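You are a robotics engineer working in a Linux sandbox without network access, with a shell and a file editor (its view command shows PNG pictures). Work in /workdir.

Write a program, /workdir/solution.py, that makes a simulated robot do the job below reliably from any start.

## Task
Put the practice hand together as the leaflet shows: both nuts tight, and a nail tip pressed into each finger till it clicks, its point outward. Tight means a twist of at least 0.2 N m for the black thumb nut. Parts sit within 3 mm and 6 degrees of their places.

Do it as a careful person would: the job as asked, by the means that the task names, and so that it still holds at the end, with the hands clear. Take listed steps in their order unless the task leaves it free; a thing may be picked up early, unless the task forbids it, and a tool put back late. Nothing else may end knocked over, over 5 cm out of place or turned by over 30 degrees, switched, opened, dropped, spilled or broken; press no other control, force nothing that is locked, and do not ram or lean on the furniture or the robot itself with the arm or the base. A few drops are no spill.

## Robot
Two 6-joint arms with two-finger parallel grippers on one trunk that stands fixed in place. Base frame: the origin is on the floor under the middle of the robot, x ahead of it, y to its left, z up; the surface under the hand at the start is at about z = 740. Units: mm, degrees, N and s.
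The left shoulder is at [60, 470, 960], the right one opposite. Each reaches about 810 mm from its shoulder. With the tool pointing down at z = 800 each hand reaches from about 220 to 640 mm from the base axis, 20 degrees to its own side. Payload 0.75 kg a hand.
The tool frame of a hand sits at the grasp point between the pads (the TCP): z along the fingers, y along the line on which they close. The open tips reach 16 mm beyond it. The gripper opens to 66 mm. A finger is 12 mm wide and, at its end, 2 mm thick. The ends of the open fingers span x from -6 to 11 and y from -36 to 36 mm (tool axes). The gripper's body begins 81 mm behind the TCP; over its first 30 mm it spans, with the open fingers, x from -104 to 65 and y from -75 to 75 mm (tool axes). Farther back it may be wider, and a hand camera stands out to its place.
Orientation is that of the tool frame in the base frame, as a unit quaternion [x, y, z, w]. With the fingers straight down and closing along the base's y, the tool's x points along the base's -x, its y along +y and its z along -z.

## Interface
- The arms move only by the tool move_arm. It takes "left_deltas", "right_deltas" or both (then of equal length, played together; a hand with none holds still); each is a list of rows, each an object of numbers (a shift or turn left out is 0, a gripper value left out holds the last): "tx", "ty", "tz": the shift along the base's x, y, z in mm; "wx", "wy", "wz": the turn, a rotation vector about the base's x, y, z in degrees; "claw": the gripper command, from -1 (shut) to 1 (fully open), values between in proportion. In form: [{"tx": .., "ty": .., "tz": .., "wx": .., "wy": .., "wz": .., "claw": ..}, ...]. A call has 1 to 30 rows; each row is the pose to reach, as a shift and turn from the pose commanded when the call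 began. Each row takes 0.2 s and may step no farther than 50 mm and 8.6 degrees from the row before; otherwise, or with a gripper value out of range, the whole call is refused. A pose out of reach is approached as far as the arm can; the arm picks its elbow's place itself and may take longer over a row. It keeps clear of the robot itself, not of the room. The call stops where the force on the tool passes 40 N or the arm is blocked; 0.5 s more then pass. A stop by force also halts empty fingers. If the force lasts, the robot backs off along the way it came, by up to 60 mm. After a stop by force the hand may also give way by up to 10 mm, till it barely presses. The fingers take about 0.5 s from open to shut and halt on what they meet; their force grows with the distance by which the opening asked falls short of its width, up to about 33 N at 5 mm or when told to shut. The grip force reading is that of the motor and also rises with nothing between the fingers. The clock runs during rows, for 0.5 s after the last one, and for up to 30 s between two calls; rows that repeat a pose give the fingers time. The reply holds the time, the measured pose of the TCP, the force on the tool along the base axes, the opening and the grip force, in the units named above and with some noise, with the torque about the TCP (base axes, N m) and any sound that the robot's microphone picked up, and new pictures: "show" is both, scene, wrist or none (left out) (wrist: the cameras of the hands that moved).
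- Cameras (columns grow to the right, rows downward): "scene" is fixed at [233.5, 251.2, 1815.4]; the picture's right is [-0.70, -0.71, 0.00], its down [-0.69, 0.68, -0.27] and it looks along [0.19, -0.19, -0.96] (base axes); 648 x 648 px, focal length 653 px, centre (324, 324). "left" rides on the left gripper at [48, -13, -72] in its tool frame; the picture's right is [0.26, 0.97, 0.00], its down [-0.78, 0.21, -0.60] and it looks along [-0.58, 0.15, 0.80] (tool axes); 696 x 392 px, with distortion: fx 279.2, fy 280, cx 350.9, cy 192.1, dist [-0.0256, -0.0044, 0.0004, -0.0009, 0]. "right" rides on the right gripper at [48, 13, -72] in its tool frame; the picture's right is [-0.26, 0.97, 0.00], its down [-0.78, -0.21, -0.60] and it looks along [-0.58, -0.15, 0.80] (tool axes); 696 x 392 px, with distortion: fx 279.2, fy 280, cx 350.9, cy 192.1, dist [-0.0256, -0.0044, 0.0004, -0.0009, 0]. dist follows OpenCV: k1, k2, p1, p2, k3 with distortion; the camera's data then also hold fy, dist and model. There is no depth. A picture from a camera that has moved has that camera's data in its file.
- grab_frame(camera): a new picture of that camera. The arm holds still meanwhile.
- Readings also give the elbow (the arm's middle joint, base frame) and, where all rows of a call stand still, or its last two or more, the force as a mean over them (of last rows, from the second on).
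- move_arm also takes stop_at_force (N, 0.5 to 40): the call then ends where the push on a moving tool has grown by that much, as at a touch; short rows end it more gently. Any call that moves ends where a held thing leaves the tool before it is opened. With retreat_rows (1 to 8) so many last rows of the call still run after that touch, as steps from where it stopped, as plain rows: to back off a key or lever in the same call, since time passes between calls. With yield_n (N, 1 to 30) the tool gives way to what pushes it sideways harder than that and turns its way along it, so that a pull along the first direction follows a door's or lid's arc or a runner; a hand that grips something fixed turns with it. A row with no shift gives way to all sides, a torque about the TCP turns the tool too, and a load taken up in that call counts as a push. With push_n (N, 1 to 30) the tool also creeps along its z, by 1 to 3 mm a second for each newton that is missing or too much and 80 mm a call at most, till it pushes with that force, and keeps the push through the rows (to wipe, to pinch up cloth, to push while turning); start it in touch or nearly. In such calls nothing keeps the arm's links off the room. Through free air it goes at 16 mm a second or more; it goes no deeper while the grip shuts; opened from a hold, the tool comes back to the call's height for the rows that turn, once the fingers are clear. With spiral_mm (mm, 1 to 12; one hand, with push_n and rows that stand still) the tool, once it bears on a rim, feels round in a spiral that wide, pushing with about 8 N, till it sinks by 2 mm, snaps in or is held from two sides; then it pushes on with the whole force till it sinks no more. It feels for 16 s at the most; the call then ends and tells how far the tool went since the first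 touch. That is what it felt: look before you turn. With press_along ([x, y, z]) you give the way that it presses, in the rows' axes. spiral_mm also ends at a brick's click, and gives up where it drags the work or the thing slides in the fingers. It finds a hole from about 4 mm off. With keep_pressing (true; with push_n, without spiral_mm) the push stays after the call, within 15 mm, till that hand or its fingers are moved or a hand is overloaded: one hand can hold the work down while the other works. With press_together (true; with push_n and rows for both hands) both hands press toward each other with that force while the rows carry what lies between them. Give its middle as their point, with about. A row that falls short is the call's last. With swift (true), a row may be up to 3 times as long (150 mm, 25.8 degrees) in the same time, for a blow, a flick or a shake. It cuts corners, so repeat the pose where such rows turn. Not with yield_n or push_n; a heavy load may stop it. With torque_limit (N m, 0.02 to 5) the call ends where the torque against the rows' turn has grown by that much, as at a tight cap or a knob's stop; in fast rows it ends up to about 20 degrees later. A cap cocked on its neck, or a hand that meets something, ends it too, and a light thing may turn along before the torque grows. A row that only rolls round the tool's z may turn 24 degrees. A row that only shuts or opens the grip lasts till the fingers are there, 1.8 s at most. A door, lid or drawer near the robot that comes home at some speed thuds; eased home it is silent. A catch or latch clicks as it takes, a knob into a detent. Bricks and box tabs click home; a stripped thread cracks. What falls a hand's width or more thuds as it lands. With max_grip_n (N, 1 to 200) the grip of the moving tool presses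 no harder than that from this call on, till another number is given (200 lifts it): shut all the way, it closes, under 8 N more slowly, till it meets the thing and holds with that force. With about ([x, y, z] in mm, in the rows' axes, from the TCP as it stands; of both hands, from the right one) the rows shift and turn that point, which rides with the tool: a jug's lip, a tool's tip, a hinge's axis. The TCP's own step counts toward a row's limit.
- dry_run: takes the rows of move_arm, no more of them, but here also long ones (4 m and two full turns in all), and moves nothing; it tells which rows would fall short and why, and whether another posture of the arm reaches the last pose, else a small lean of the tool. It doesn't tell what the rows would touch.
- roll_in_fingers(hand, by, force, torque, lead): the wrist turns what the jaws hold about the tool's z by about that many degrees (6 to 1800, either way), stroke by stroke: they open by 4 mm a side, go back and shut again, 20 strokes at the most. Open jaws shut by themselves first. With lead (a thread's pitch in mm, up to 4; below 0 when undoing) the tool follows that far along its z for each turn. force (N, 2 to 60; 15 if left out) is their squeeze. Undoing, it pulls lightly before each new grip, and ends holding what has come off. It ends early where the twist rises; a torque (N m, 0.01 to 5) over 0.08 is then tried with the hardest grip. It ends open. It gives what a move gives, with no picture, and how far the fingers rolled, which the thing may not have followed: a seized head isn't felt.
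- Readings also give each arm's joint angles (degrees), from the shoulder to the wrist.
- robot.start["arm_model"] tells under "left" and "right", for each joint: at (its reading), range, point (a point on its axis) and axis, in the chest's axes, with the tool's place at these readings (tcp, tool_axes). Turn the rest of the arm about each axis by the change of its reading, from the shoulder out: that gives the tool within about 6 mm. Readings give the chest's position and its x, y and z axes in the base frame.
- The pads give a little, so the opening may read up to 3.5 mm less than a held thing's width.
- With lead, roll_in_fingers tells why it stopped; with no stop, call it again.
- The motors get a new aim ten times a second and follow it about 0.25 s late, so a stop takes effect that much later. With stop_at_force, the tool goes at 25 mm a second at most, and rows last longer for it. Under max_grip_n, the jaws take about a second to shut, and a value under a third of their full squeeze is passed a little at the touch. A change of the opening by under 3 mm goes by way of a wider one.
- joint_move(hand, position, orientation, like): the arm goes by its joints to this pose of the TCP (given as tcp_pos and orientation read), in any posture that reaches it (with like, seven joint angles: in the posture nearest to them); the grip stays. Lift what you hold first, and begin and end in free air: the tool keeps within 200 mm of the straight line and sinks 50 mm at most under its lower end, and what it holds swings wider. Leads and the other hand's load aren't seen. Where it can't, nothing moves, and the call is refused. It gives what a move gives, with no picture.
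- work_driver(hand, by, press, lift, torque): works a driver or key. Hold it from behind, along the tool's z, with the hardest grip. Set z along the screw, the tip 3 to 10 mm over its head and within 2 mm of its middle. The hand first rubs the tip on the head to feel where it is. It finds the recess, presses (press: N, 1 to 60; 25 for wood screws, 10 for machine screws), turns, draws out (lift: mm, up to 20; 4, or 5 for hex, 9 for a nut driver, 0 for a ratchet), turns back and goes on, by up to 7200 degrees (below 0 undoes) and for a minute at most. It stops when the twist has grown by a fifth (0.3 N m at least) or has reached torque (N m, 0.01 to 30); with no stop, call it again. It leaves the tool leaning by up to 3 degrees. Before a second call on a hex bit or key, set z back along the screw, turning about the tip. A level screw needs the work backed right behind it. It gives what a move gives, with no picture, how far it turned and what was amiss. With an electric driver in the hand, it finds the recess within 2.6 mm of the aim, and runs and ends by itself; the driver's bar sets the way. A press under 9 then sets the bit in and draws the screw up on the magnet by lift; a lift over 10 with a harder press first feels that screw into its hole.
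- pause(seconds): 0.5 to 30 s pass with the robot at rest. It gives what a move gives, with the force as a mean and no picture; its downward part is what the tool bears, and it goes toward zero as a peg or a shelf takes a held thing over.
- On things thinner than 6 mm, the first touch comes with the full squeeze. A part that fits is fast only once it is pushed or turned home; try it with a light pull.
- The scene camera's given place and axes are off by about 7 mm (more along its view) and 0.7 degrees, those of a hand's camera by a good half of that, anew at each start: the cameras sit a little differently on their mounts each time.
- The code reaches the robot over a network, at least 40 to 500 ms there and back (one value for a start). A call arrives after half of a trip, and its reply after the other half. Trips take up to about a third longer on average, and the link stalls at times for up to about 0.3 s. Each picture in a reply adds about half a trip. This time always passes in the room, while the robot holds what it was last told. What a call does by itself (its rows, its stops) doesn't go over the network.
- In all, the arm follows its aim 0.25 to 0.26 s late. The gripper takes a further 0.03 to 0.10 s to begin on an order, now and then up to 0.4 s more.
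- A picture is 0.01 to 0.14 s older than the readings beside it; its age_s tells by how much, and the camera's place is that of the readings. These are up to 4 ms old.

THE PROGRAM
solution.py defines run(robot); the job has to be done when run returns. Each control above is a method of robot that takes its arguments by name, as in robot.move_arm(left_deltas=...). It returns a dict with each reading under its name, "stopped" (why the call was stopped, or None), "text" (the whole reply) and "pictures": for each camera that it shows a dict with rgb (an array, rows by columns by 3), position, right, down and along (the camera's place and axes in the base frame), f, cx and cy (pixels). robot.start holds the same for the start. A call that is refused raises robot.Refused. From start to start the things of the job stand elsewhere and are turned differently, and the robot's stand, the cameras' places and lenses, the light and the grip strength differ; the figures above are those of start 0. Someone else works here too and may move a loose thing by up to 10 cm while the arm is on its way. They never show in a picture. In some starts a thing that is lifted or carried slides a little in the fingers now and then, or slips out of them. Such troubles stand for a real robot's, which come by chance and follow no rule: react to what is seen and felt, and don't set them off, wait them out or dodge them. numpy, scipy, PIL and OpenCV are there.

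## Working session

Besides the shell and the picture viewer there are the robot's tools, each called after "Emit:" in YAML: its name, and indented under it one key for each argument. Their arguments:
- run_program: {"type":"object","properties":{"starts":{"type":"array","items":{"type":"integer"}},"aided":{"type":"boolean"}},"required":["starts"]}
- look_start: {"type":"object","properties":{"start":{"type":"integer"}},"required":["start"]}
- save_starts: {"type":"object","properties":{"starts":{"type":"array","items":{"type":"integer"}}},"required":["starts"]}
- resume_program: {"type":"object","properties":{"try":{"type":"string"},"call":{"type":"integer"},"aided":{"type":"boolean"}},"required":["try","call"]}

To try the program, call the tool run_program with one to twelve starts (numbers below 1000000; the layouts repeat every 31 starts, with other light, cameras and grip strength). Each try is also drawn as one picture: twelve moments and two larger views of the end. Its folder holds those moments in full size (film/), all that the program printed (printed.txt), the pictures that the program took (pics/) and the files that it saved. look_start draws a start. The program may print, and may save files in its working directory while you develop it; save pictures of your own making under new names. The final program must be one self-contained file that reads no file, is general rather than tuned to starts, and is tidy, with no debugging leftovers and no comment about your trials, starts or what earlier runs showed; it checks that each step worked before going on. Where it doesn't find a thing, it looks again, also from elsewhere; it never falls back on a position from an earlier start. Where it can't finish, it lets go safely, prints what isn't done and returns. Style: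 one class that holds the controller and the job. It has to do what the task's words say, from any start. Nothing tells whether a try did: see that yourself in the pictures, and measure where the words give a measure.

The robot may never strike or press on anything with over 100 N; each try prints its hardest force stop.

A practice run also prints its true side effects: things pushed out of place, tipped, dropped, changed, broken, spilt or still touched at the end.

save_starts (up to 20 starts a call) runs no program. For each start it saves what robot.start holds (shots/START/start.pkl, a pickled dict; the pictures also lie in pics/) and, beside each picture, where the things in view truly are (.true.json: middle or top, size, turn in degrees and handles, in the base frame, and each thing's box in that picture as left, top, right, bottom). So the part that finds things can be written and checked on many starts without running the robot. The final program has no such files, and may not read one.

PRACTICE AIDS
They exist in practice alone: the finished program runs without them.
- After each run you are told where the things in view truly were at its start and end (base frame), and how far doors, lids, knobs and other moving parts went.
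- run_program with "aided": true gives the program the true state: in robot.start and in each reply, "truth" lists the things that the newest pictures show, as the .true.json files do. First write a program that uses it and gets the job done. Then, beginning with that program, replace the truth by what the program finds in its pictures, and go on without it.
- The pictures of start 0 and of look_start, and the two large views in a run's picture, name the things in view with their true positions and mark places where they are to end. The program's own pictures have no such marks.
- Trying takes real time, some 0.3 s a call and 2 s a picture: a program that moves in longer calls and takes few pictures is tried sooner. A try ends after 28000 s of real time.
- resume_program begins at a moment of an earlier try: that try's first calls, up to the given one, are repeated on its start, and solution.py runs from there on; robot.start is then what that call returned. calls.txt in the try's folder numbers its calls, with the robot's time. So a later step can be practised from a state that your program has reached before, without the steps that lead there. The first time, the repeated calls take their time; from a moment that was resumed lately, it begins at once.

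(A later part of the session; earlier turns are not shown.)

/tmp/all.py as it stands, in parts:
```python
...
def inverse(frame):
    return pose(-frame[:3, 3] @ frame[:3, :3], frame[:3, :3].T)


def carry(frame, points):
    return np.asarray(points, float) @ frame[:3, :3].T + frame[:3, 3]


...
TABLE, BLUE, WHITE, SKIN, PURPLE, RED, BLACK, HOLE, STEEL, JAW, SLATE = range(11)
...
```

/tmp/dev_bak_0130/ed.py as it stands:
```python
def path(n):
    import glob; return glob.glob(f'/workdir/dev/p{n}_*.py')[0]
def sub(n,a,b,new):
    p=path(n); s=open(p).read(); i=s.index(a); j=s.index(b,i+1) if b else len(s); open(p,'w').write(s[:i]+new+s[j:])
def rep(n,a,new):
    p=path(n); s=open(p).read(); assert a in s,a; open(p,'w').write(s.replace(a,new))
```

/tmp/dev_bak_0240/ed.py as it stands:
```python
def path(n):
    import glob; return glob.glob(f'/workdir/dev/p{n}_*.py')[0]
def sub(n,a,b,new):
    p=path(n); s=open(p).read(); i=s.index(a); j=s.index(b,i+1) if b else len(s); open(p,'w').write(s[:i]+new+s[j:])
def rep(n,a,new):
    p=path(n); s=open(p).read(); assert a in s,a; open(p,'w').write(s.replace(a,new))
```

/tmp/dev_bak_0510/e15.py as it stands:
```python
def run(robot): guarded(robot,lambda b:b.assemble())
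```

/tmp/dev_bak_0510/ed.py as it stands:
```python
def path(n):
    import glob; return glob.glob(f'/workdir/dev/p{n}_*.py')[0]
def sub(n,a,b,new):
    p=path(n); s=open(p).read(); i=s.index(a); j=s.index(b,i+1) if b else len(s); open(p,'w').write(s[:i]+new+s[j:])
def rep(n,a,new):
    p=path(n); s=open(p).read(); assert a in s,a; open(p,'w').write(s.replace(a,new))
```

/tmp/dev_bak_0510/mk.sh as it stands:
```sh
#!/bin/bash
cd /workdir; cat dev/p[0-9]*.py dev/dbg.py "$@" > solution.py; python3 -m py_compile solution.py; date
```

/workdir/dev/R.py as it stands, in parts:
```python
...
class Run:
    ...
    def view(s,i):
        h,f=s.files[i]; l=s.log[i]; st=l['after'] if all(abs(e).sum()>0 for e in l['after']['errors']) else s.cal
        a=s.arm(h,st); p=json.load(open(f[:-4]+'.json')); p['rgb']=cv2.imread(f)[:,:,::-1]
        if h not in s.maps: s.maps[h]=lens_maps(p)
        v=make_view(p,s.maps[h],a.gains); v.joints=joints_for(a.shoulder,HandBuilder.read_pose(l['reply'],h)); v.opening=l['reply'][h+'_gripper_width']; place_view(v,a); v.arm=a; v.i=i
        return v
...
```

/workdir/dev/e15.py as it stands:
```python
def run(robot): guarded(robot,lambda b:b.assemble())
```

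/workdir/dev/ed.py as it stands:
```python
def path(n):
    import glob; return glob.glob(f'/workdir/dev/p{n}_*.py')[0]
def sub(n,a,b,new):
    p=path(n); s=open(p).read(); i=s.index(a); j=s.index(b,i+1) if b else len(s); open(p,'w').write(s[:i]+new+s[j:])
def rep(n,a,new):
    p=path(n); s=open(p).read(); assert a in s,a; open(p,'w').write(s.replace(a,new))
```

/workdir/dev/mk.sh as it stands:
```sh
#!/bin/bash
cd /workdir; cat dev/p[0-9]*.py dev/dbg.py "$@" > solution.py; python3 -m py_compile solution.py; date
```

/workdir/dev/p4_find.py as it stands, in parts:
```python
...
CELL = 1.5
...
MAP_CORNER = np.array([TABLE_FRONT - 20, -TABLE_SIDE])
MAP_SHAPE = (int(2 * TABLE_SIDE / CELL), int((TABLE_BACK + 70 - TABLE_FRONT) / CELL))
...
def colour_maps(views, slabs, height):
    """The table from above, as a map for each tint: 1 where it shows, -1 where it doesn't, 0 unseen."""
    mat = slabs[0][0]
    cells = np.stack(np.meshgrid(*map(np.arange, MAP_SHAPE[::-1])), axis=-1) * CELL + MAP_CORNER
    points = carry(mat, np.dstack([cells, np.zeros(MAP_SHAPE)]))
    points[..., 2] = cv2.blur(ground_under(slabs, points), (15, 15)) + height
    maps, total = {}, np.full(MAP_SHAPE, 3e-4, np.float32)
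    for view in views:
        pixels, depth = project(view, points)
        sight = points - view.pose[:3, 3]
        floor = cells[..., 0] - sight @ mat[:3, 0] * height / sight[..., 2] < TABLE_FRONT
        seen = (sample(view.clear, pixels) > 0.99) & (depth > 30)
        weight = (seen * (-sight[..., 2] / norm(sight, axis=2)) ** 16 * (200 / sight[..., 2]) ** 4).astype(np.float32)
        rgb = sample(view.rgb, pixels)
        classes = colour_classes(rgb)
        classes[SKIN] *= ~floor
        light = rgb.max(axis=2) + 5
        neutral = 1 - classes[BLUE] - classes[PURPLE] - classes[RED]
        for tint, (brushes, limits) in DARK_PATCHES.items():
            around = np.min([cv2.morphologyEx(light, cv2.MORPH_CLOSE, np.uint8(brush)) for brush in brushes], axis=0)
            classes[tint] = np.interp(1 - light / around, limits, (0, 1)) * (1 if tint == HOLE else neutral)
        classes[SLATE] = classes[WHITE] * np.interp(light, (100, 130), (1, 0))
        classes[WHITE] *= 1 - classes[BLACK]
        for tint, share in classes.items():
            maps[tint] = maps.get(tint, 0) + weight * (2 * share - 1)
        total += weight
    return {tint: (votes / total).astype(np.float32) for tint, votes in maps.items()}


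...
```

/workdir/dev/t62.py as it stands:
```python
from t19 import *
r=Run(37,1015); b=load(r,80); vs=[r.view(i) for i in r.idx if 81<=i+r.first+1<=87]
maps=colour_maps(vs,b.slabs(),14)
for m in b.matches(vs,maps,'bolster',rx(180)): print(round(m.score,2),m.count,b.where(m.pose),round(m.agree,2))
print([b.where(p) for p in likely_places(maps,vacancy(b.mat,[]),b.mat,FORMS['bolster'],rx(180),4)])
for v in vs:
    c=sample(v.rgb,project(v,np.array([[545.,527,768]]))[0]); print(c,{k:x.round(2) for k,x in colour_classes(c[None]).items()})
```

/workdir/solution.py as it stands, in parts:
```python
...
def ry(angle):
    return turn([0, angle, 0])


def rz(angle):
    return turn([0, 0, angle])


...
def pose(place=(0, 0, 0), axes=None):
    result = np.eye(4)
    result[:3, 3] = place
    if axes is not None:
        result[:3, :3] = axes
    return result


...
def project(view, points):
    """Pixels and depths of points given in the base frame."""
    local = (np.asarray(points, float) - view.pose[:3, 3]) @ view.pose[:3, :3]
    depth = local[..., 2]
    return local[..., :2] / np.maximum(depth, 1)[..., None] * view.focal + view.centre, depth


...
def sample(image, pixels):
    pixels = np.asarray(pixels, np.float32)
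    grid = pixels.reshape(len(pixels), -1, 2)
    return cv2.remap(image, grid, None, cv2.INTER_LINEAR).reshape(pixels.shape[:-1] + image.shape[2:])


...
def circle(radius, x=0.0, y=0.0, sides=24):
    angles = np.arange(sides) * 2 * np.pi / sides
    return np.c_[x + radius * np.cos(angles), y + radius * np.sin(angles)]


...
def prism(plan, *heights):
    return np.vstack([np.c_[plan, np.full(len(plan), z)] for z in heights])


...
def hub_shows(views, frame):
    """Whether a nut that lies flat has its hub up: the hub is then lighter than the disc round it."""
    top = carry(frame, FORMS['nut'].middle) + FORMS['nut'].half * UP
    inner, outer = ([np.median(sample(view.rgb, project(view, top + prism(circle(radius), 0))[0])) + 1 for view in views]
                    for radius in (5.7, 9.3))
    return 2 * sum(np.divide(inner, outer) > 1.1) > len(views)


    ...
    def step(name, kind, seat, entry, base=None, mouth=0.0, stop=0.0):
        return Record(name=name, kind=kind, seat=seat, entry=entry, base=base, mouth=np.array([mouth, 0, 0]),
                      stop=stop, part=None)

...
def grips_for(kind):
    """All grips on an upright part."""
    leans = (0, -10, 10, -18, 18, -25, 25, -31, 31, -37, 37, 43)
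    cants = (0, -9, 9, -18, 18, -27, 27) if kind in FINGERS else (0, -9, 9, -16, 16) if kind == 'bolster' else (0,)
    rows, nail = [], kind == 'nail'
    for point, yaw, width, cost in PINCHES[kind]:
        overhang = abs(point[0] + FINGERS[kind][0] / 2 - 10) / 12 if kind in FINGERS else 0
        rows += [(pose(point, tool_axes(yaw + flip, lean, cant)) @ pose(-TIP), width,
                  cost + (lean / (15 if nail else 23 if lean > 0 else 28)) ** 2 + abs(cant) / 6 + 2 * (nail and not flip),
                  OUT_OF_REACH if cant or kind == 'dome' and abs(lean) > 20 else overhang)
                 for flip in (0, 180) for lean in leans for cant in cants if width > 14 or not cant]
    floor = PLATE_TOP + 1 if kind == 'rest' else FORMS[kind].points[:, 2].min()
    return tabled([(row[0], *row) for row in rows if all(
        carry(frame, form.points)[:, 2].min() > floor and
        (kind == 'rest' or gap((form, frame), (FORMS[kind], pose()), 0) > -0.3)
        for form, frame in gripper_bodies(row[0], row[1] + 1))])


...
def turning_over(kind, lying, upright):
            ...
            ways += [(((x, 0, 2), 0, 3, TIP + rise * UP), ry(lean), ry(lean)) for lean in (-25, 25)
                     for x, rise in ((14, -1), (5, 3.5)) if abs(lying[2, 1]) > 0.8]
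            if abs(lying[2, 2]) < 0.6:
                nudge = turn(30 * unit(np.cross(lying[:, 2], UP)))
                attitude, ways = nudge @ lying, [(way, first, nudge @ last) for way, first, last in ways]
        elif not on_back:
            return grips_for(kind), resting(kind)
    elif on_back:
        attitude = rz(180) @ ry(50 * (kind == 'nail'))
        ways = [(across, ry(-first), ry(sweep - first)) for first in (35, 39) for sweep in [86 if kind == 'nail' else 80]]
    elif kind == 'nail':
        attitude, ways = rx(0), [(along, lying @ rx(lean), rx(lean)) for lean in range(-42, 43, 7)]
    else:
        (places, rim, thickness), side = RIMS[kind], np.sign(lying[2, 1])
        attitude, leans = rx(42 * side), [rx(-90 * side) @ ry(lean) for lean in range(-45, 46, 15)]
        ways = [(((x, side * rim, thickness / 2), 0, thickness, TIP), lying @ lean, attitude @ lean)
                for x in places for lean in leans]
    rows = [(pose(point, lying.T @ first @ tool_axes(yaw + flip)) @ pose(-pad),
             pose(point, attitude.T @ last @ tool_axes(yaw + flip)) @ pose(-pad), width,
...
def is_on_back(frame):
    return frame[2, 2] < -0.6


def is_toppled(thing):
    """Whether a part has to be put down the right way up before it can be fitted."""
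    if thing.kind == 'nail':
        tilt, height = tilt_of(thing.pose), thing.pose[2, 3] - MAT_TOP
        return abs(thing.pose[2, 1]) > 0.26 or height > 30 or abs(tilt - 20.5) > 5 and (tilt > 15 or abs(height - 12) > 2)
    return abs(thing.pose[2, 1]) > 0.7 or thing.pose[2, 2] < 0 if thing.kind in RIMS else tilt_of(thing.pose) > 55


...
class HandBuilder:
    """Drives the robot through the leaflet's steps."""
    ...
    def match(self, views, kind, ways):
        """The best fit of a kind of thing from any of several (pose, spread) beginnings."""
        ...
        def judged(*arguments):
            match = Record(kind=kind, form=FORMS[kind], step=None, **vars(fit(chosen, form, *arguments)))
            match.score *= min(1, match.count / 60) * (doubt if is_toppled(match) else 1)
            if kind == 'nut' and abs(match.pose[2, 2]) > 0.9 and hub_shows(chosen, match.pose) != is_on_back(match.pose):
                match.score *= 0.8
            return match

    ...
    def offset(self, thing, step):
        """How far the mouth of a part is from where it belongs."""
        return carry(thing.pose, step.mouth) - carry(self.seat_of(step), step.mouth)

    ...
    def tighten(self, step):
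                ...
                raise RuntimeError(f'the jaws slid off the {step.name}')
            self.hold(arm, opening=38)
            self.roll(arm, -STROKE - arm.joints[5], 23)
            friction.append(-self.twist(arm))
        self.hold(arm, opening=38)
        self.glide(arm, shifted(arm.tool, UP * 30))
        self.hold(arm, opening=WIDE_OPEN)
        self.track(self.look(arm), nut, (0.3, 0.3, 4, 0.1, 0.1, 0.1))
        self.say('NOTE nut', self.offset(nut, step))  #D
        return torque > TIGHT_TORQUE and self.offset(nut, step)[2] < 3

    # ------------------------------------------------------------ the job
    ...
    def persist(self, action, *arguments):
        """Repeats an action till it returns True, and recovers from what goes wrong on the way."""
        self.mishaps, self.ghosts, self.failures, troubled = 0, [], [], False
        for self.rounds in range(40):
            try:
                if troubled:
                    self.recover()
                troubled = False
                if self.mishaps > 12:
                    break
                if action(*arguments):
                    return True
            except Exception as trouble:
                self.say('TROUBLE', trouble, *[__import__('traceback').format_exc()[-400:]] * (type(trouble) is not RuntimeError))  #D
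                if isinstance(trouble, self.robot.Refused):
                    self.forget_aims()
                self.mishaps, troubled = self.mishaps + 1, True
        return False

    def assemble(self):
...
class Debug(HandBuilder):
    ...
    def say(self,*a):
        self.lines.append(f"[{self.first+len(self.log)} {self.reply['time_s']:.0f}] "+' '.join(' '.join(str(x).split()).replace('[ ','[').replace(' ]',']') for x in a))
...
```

```bash
cd /workdir/dev; python3 - <<'EOF'
from ed import *
rep(4,"np.interp(light, (100, 130), (1, 0))","np.interp(light / max(np.percentile(light, 90), 165), (0.62, 0.78), (1, 0))")
EOF
python3 t62.py | head -3 | cut -c1-200; timeout 550 python3 t54.py 35 bolster 2>&1 | cut -c1-150 | head -30
```

```text
[]
[[54.26 52.44 58.26]] {1: array([[0.]], dtype=float32), 5: array([[0.]], dtype=float32), 4: array([[0.]], dtype=float32), 3: array([[0.]], dtype=float32), 2: array([[1.]], dtype=float32)}
[[116.19 119.42 128.51]] {1: array([[0.]], dtype=float32), 5: array([[0.]], dtype=float32), 4: array([[0.]], dtype=float32), 3: array([[0.]], dtype=float32), 2: array([[1.]], dtype=float32)}
223:246 bolster [([419, 247, 760], 180)] -> found bolster 0.9 [395.5 240.6 774. -3.7 177.1] 0.88 6s
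234:212 bolster [([386, 14, 772], 180)] -> found bolster 0.76 [370.9 7.5 787.5 6.8 179.1] 0.96 6s
239:222 bolster [([358, 25, 772], 0)] -> found bolster 0.82 [350.5 13.8 757.6 15.1 0.3] 1.0 2s
241:227 bolster [([380, 16, 772], 180)] -> found bolster 0.75 [374.1 40. 785.7 15. 179.1] 0.97 7s
242:196 bolster [([382, -25, 781], 22)] -> found bolster 0.96 [385.4 -23.6 767.5 166.9 19.2] 1.0 16s
244:219 bolster [([361, -6, 772], 0)] -> found bolster 0.9 [3.614e+02 9.000e+00 7.570e+02 1.639e+02 1.000e-01] 1.0 2s
247:250 bolster [([395, 46, 772], 180)] -> found bolster 0.85 [400.3 43.1 786.6 6.3 179.4] 1.0 7s
248:209 bolster [([447, -49, 778], 162)] -> found bolster 0.83 [ 438.3 -41.8 792. -161.6 163.9] 0.72 14s
```

```bash
cd /workdir/dev; cat >> t62.py <<'EOF'
p=(carry(inverse(b.mat),[545.,527,768])[:2]-MAP_CORNER)/CELL; c,rw=map(int,p); print(p,MAP_SHAPE,CELL)
print(maps[SLATE][rw-40:rw+41:10,c-40:c+41:10].round(1))
EOF
python3 t62.py | tail -10; sed -n 1,12p p4_find.py; sed -n 140,150p p4_find.py
```

```text
[212.81 763.98] (853, 323) 1.5
[[-1.  -1.   1.   1.   1.   1.  -0.8 -0.8 -0.8]
 [-1.  -1.  -0.8 -0.   0.7 -0.1 -0.9 -0.8 -0.8]
 [-1.  -1.  -0.7 -0.3 -0.2 -0.1 -0.8 -0.9 -0.9]
 [-1.  -1.  -1.  -0.6 -0.5 -0.1 -0.7 -1.  -0.8]
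 [-1.  -1.  -1.  -0.5 -0.5 -0.4 -1.  -1.  -1. ]
 [-1.  -1.  -1.  -0.2 -0.3 -0.4 -1.  -1.  -1. ]
 [-1.  -1.  -1.   0.  -0.1 -0.1 -1.  -1.  -1. ]
 [-1.  -1.  -1.   0.2  0.2  0.1 -1.  -1.  -1. ]
 [-1.  -1.  -1.  -1.   0.5  0.3 -1.  -1.  -1. ]]


# ---------------------------------------------------------------- finding things

VIEW_SLACK = loose(0.3, 0.3, 0.3, 0.07, 0.07, 0.07)
CELL = 1.5
# A patch of a dark tint is bridged by each of some brushes, and is darker than its surroundings by a share.
DARK_PATCHES = {HOLE: ([np.ones((11, 1)), np.ones((1, 11)), np.eye(9), np.eye(9)[::-1]], (0.25, 0.45)),
                BLACK: ([np.ones((27, 27))], (0.3, 0.5)), STEEL: ([np.ones((15, 15))], (0.04, 0.14))}
MAP_CORNER = np.array([TABLE_FRONT - 20, -TABLE_SIDE])
MAP_SHAPE = (int(2 * TABLE_SIDE / CELL), int((TABLE_BACK + 70 - TABLE_FRONT) / CELL))


def colour_maps(views, slabs, height):
    """The table from above, as a map for each tint: 1 where it shows, -1 where it doesn't, 0 unseen."""
    mat = slabs[0][0]
    cells = np.stack(np.meshgrid(*map(np.arange, MAP_SHAPE[::-1])), axis=-1) * CELL + MAP_CORNER
    points = carry(mat, np.dstack([cells, np.zeros(MAP_SHAPE)]))
    points[..., 2] = cv2.blur(ground_under(slabs, points), (15, 15)) + height
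    maps, total = {}, np.full(MAP_SHAPE, 3e-4, np.float32)
    for view in views:
        pixels, depth = project(view, points)
        sight = points - view.pose[:3, 3]
```

```bash
cd /workdir/dev; python3 - <<'EOF'
from ed import *
rep(4,"classes[WHITE] * np.interp(light / max(np.percentile(light, 90), 165), (0.62, 0.78), (1, 0))","classes[WHITE] * np.maximum(classes[SLATE], np.interp(light, (100, 130), (1, 0)))")
rep(4,"STEEL: ([np.ones((15, 15))], (0.04, 0.14))}","STEEL: ([np.ones((15, 15))], (0.04, 0.14)),\n                SLATE: ([np.ones((51, 51))], (0.08, 0.2))}")
EOF
python3 t62.py | head -2 | cut -c1-200; awk 'length>120 && !/#D/ {print FILENAME":"FNR": "length}' p[0-9]*.py; cat p1_arm.py | sed -n 1,192p | grep -v '^$' | head -170
```

```text
0.87 413 [545.9 527.4 768.8  89.8 179.5] 0.98
0.59 437 [545.8 487.3 768.7  89.9 178.8] 1.0
p4_find.py:234: 121
p5_plan.py:68: 122
p5_plan.py:116: 122
p5_plan.py:139: 122
p6_control.py:358: 121
# ---------------------------------------------------------------- the arms
HANDS = ('left', 'right')
SIDE = {'left': 1, 'right': -1}
UPPER_ARM, FOREARM, HAND_LENGTH, ELBOW_CRANK = 305.9, 300.0, 199.7, 11.3
WRIST_REACH, TRUNK_FRONT = 596, 140
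JOINT_RANGE = np.array([[-174, 174], [-100, 69.5], [26, 175], [-174, 174], [-100, 125], [-174, 174]])
EASY_RANGE = np.array([[-120, 120], [-60, 68], [30, 150], [-90, 90], [20, 118], [-168, 168]])
OUT_OF_REACH = 50
# Degrees that each joint gives under one N m.
JOINT_GIVE = np.array([0.2, 0.14, 0.12, 0.6, 0.9, 1.0])
def chain(shoulder, joints):
    """Tool pose, joint axes and joint places. Joints 1, 4 and 6 count anticlockwise on both arms."""
    waist = rz(joints[0])
    forearm = waist @ ry(joints[1] + joints[2])
    wrist = forearm @ rz(joints[3])
    tool = wrist @ ry(joints[4]) @ rz(joints[5])
    elbow = shoulder + (waist @ ry(joints[1] + ELBOW_CRANK))[:, 2] * UPPER_ARM
    centre = elbow + forearm[:, 2] * FOREARM
    axes = np.array([UP, waist[:, 1], waist[:, 1], forearm[:, 2], wrist[:, 1], tool[:, 2]])
    places = np.array([shoulder, shoulder, elbow, centre, centre, centre])
    return pose(centre + tool[:, 2] * HAND_LENGTH, tool), axes, places
def jacobian(shoulder, joints):
    tool, axes, places = chain(shoulder, joints)
    return np.c_[np.cross(axes, tool[:3, 3] - places) * RAD, axes].T
def wrist_centre(shoulder, tool):
    return tool[..., :3, 3] - tool[..., :3, 2] * HAND_LENGTH - shoulder
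def joints_for(shoulder, tool):
    """Elbow-up joint angles for tool poses; the arm comes out straight where they are out of reach."""
    x, y, z = np.moveaxis(wrist_centre(shoulder, tool), -1, 0)
    cosine = (x * x + y * y + z * z - UPPER_ARM ** 2 - FOREARM ** 2) / (2 * UPPER_ARM * FOREARM)
    bend = np.arccos(np.clip(cosine, -1, 1))
    lift = np.arctan2(np.hypot(x, y), z) - np.arctan2(FOREARM * np.sin(bend), UPPER_ARM + FOREARM * np.cos(bend))
    waist = np.arctan2(y, x)
    pitch, swing = (lift + bend)[..., None], waist[..., None]
    outward = tool[..., 0, :3] * np.cos(swing) + tool[..., 1, :3] * np.sin(swing)
    sideways = tool[..., 1, :3] * np.cos(swing) - tool[..., 0, :3] * np.sin(swing)
    across = outward * np.cos(pitch) - tool[..., 2, :3] * np.sin(pitch)
    along = outward * np.sin(pitch) + tool[..., 2, :3] * np.cos(pitch)
    return np.stack([waist, lift - ELBOW_CRANK * RAD, bend + ELBOW_CRANK * RAD,
                     np.arctan2(sideways[..., 2], across[..., 2]), np.arccos(np.clip(along[..., 2], -1, 1)),
                     np.arctan2(along[..., 1], -along[..., 0])], axis=-1) / RAD
def best_joints(shoulder, tool, joints):
    """Joint angles that agree best with the readings of both the tool's pose and the joints."""
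    slopes = jacobian(shoulder, joints)
    miss = twist_between(chain(shoulder, joints)[0], tool)
    return joints + np.linalg.solve(slopes.T @ slopes + 2 * np.eye(6), miss @ slopes)
def weight_torques(joints):
    """Rough torques (N m) that the arm's own weight puts on its joints."""
    tool, axes, places = chain(np.zeros(3), joints)
    masses = np.array([places[1:3].mean(axis=0), places[2:4].mean(axis=0), carry(tool, [-10, 0, -115])])
    borne = np.array([[1], [2], [5]]) >= np.arange(6)
    arms = masses[:, None] - places
    return np.array([7.8, 7.4, 8.8]) @ (borne * (arms[..., 0] * axes[:, 1] - arms[..., 1] * axes[:, 0])) / 1000
def push_torques(joints, force):
    """The torques (N m) with which the joints make the tool push with a force."""
    return force @ jacobian(np.zeros(3), joints)[:3] / RAD / 1000
def joint_play(joints):
    """How far friction lets each joint's aim stray either way before the joint follows."""
    return np.array([0.27, 0.15 + 0.06 * abs(weight_torques(joints)[1]), 0.45, 0.2, 0.1, 0.35])
def joint_lag(joints, ways):
    """How far each joint's aim must lead it when it moves in the given ways (-1 to 1)."""
    return joint_play(joints) * ways - weight_torques(joints) * JOINT_GIVE
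# An arm's errors: joint zeros, sag of the bending joints, twist of its base, twist of its camera.
ZEROS, SAG, BASE, MOUNT = slice(0, 6), slice(6, 10), slice(10, 16), slice(16, 22)
ERROR_SIGMAS = np.array([1, 1, 1, 3, 3, 3, 0.04, 0.1, 0.4, 0.4, 15, 15, 6, 0.4, 0.4, 1.5, 5, 5, 6, 0.5, 0.5, 0.5])
def joint_errors(errors, joints):
    return errors[ZEROS] + weight_torques(joints) * np.r_[0, errors[SAG], 0]
def base_error(shoulder, errors):
    return twisted(pose(shoulder), errors[BASE]) @ pose(-shoulder)
def true_tool(shoulder, errors, joints):
    return base_error(shoulder, errors) @ chain(shoulder, joints + joint_errors(errors, joints))[0]
def read_joints(shoulder, errors, tool):
    """The joint readings at which the tool truly has this pose."""
    joints = joints_for(shoulder, inverse(base_error(shoulder, errors)) @ tool)
    return joints - joint_errors(errors, joints)
def trunk_gap(tools):
    """How far the gripper and the wrist stay ahead of the robot's body."""
    ahead = tools[..., 0, :3]
    rear = np.minimum(ahead @ [-12, 0, -100] - abs(ahead) @ [92, 75, 20], -ahead[..., 2] * HAND_LENGTH - 45)
    return tools[..., 0, 3] + rear - TRUNK_FRONT
def wrist_margin(joints):
    """By how many degrees the tool may still tip outward before the wrist is near flipping over."""
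    twist, bend = joints[..., 3] * RAD, joints[..., 4]
    return bend * (np.cos(twist) + 0.4 * abs(np.sin(twist))) - 14
def strain(arm, tools):
    """What it costs an arm to take true tool poses: 0 with ease, about 1 stretched, OUT_OF_REACH or more."""
    tools = inverse(base_error(arm.shoulder, arm.errors)) @ tools
    joints = joints_for(arm.shoulder, tools) - arm.errors[ZEROS]
    wrist = wrist_centre(arm.shoulder, tools)
    reach = norm(wrist, axis=-1)
    barred = (reach > WRIST_REACH - 2) | (trunk_gap(tools) < 8) | (wrist_margin(joints) < 6)
    barred |= ((joints < EASY_RANGE[:, 0]) | (joints > EASY_RANGE[:, 1])).any(axis=-1)
    near_stop = np.interp(abs(joints[..., 5]), (0, 155, 170), (0, 0.2, 1.2)) + np.maximum(joints[..., 1] - 64, 0) / 5
    return (np.maximum(reach - 555, 0) / 30) ** 2 + near_stop + OUT_OF_REACH * barred
def sweep(arm, start, end):
    """A way between two true tool poses that swings round the shoulder and never overturns the wrist.
    The lean of a loaded tool turns along with it, which keeps the load level.
    """
    shoulder, base, loaded = arm.shoulder, base_error(arm.shoulder, arm.errors), bool(arm.held)
    def describe(tool):
        centre = wrist_centre(shoulder, tool)
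        local = rz(-bearing(centre)) @ tool[:3, :3] @ DOWN
        lean = unit(np.cross(UP, local[:, 2])) * tilt_of(local)
        roll = -joints_for(shoulder, tool)[5]
        spin = roll + wrap(yaw_of(turn(-lean) @ local) - roll)
        return np.r_[bearing(centre), norm(centre[:2]), tool[2, 3], spin, lean @ rz(spin * loaded)]
    first, last = describe(inverse(base) @ start), describe(inverse(base) @ end)
    def at(share):
        waist, radius, height, spin, *lean = first + (last - first) * share
        axes = rz(waist) @ turn(rz(spin * loaded) @ lean) @ rz(spin) @ DOWN
        rise = height - axes[2, 2] * HAND_LENGTH - shoulder[2]
        radius = min(radius, np.sqrt(WRIST_REACH ** 2 - rise ** 2))
        tool = pose(shoulder + rz(waist) @ [radius, 0, rise] + axes[:, 2] * HAND_LENGTH, axes)
        tipping = max(-wrist_margin(joints_for(shoulder, tool) - arm.errors[ZEROS]), 0)
        tool = twisted(tool, np.r_[0, 0, 0, rz(waist)[:, 1] * tipping])
        return base @ shifted(tool, [max(-trunk_gap(tool), 0), 0, 0])
    return at
def straight(start, end):
    twist = twist_between(start, end)
    return lambda share: twisted(start, twist * share)
def steps_along(way, stride, swing=7.0):
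    """Poses along a way, at most `stride` mm and `swing` degrees apart."""
    rough = [way(share) for share in np.linspace(0, 1, 7)]
    twists = np.array([twist_between(a, b) for a, b in zip(rough, rough[1:])])
    count = int(6 * max(norm(twists[:, :3], axis=1).max() / stride, norm(twists[:, 3:], axis=1).max() / swing)) + 1
    return [way(share) for share in np.linspace(0, 1, count + 1)[1:]]
def tool_axes(heading, lean=0.0, cant=0.0):
    """Tool pointing down with its camera facing `heading`, leant forward and canted sideways."""
    return rz(heading) @ rx(cant) @ ry(-lean) @ DOWN
def camera_mount(arm, errors):
    return twisted(arm.mount, errors[MOUNT])
def camera_slopes(arm, errors, joints):
    """The hand camera's true pose, and its twist for a unit change of each of the arm's errors."""
    base = base_error(arm.shoulder, errors)
    tool, axes, places = chain(arm.shoulder, joints + joint_errors(errors, joints))
    camera = base @ tool @ camera_mount(arm, errors)
    axes = axes @ base[:3, :3].T
    by_joint = np.c_[np.cross(axes, camera[:3, 3] - carry(base, places)) * RAD, axes].T
    by_sag = (by_joint * weight_torques(joints))[:, 1:5]
    return camera, np.c_[by_joint, by_sag, lever(camera[:3, 3] - arm.shoulder), both(base @ tool)]
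```

```bash
cd /workdir/dev; python3 - <<'EOF'
from ed import *
rep(4,"""    inner, outer = ([np.median(sample(view.rgb, project(view, top + prism(circle(radius), 0))[0])) + 1 for view in views]
                    for radius in (5.7, 9.3))
""","""    inner, outer = ([np.median(sample(view.rgb, project(view, top + prism(ring, 0))[0])) + 1 for view in views]
                    for ring in (circle(5.7), circle(9.3)))
""")
rep(5,"""                  cost + (lean / (15 if nail else 23 if lean > 0 else 28)) ** 2 + abs(cant) / 6 + 2 * (nail and not flip),
""","""                  cost + (lean / easy_leans[lean > 0]) ** 2 + abs(cant) / 6 + 2 * (nail and not flip),
""")
rep(5,"""    rows, nail = [], kind == 'nail'
""","""    rows, nail = [], kind == 'nail'
    easy_leans = (15, 15) if nail else (28, 23)
""")
rep(5,"""        attitude = rz(180) @ ry(50 * (kind == 'nail'))
        ways = [(across, ry(-first), ry(sweep - first)) for first in (35, 39) for sweep in [86 if kind == 'nail' else 80]]
""","""        attitude, swing = (rz(180) @ ry(50), 86) if kind == 'nail' else (rz(180), 80)
        ways = [(across, ry(-lean), ry(swing - lean)) for lean in (35, 39)]
""")
rep(5,"""        return abs(thing.pose[2, 1]) > 0.26 or height > 30 or abs(tilt - 20.5) > 5 and (tilt > 15 or abs(height - 12) > 2)
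""","""        nose_down, on_holder = abs(tilt - 20.5) < 5, tilt < 15 and abs(height - 12) < 2
        return abs(thing.pose[2, 1]) > 0.26 or height > 30 or not (nose_down or on_holder)
""")
rep(6,"""            if kind == 'nut' and abs(match.pose[2, 2]) > 0.9 and hub_shows(chosen, match.pose) != is_on_back(match.pose):
                match.score *= 0.8
""","""            if kind == 'nut' and abs(match.pose[2, 2]) > 0.9:
                match.score *= 1 if hub_shows(chosen, match.pose) == is_on_back(match.pose) else 0.8
""")
rep(8,"""                if isinstance(trouble, self.robot.Refused):
""","""                print(f'Setback at {self.reply["time_s"]:.0f} s: {trouble}')
                if isinstance(trouble, self.robot.Refused):
""")
rep(8,"""        self.say('NOTE nut', self.offset(nut, step))  #D
""","""        self.say('NOTE nut', self.offset(nut, step))  #D
        print(f'The {step.name} has been twisted with {torque:.2f} N m.')
""")
EOF
cat > final.sh <<'EOF'
#!/bin/bash
cd /workdir; { cat dev/p[0-9]*.py | grep -v '#D$'; printf '\n\ndef run(robot):\n    HandBuilder(robot).assemble()\n'; } > solution.py
python3 -m py_compile solution.py; awk 'length>120{print "long", FNR}' solution.py; grep -n "self.say\|self.where\|#D" solution.py; python3 -m pyflakes solution.py 2>&1 | head; wc -l solution.py; md5sum solution.py; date
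EOF
bash final.sh; cp ../solution.py /tmp/final_0600.py; bash mk.sh dev/e15.py; df -h /workdir | tail -1; du -sh ../runs
```

```text
python3.13: No module named pyflakes
2296 solution.py
71da7b663b4d0d981dce19b561562e5c  solution.py
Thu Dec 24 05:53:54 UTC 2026
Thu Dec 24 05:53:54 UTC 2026
/dev/vda        252G   14G   68G  17% /
10G	../runs
```

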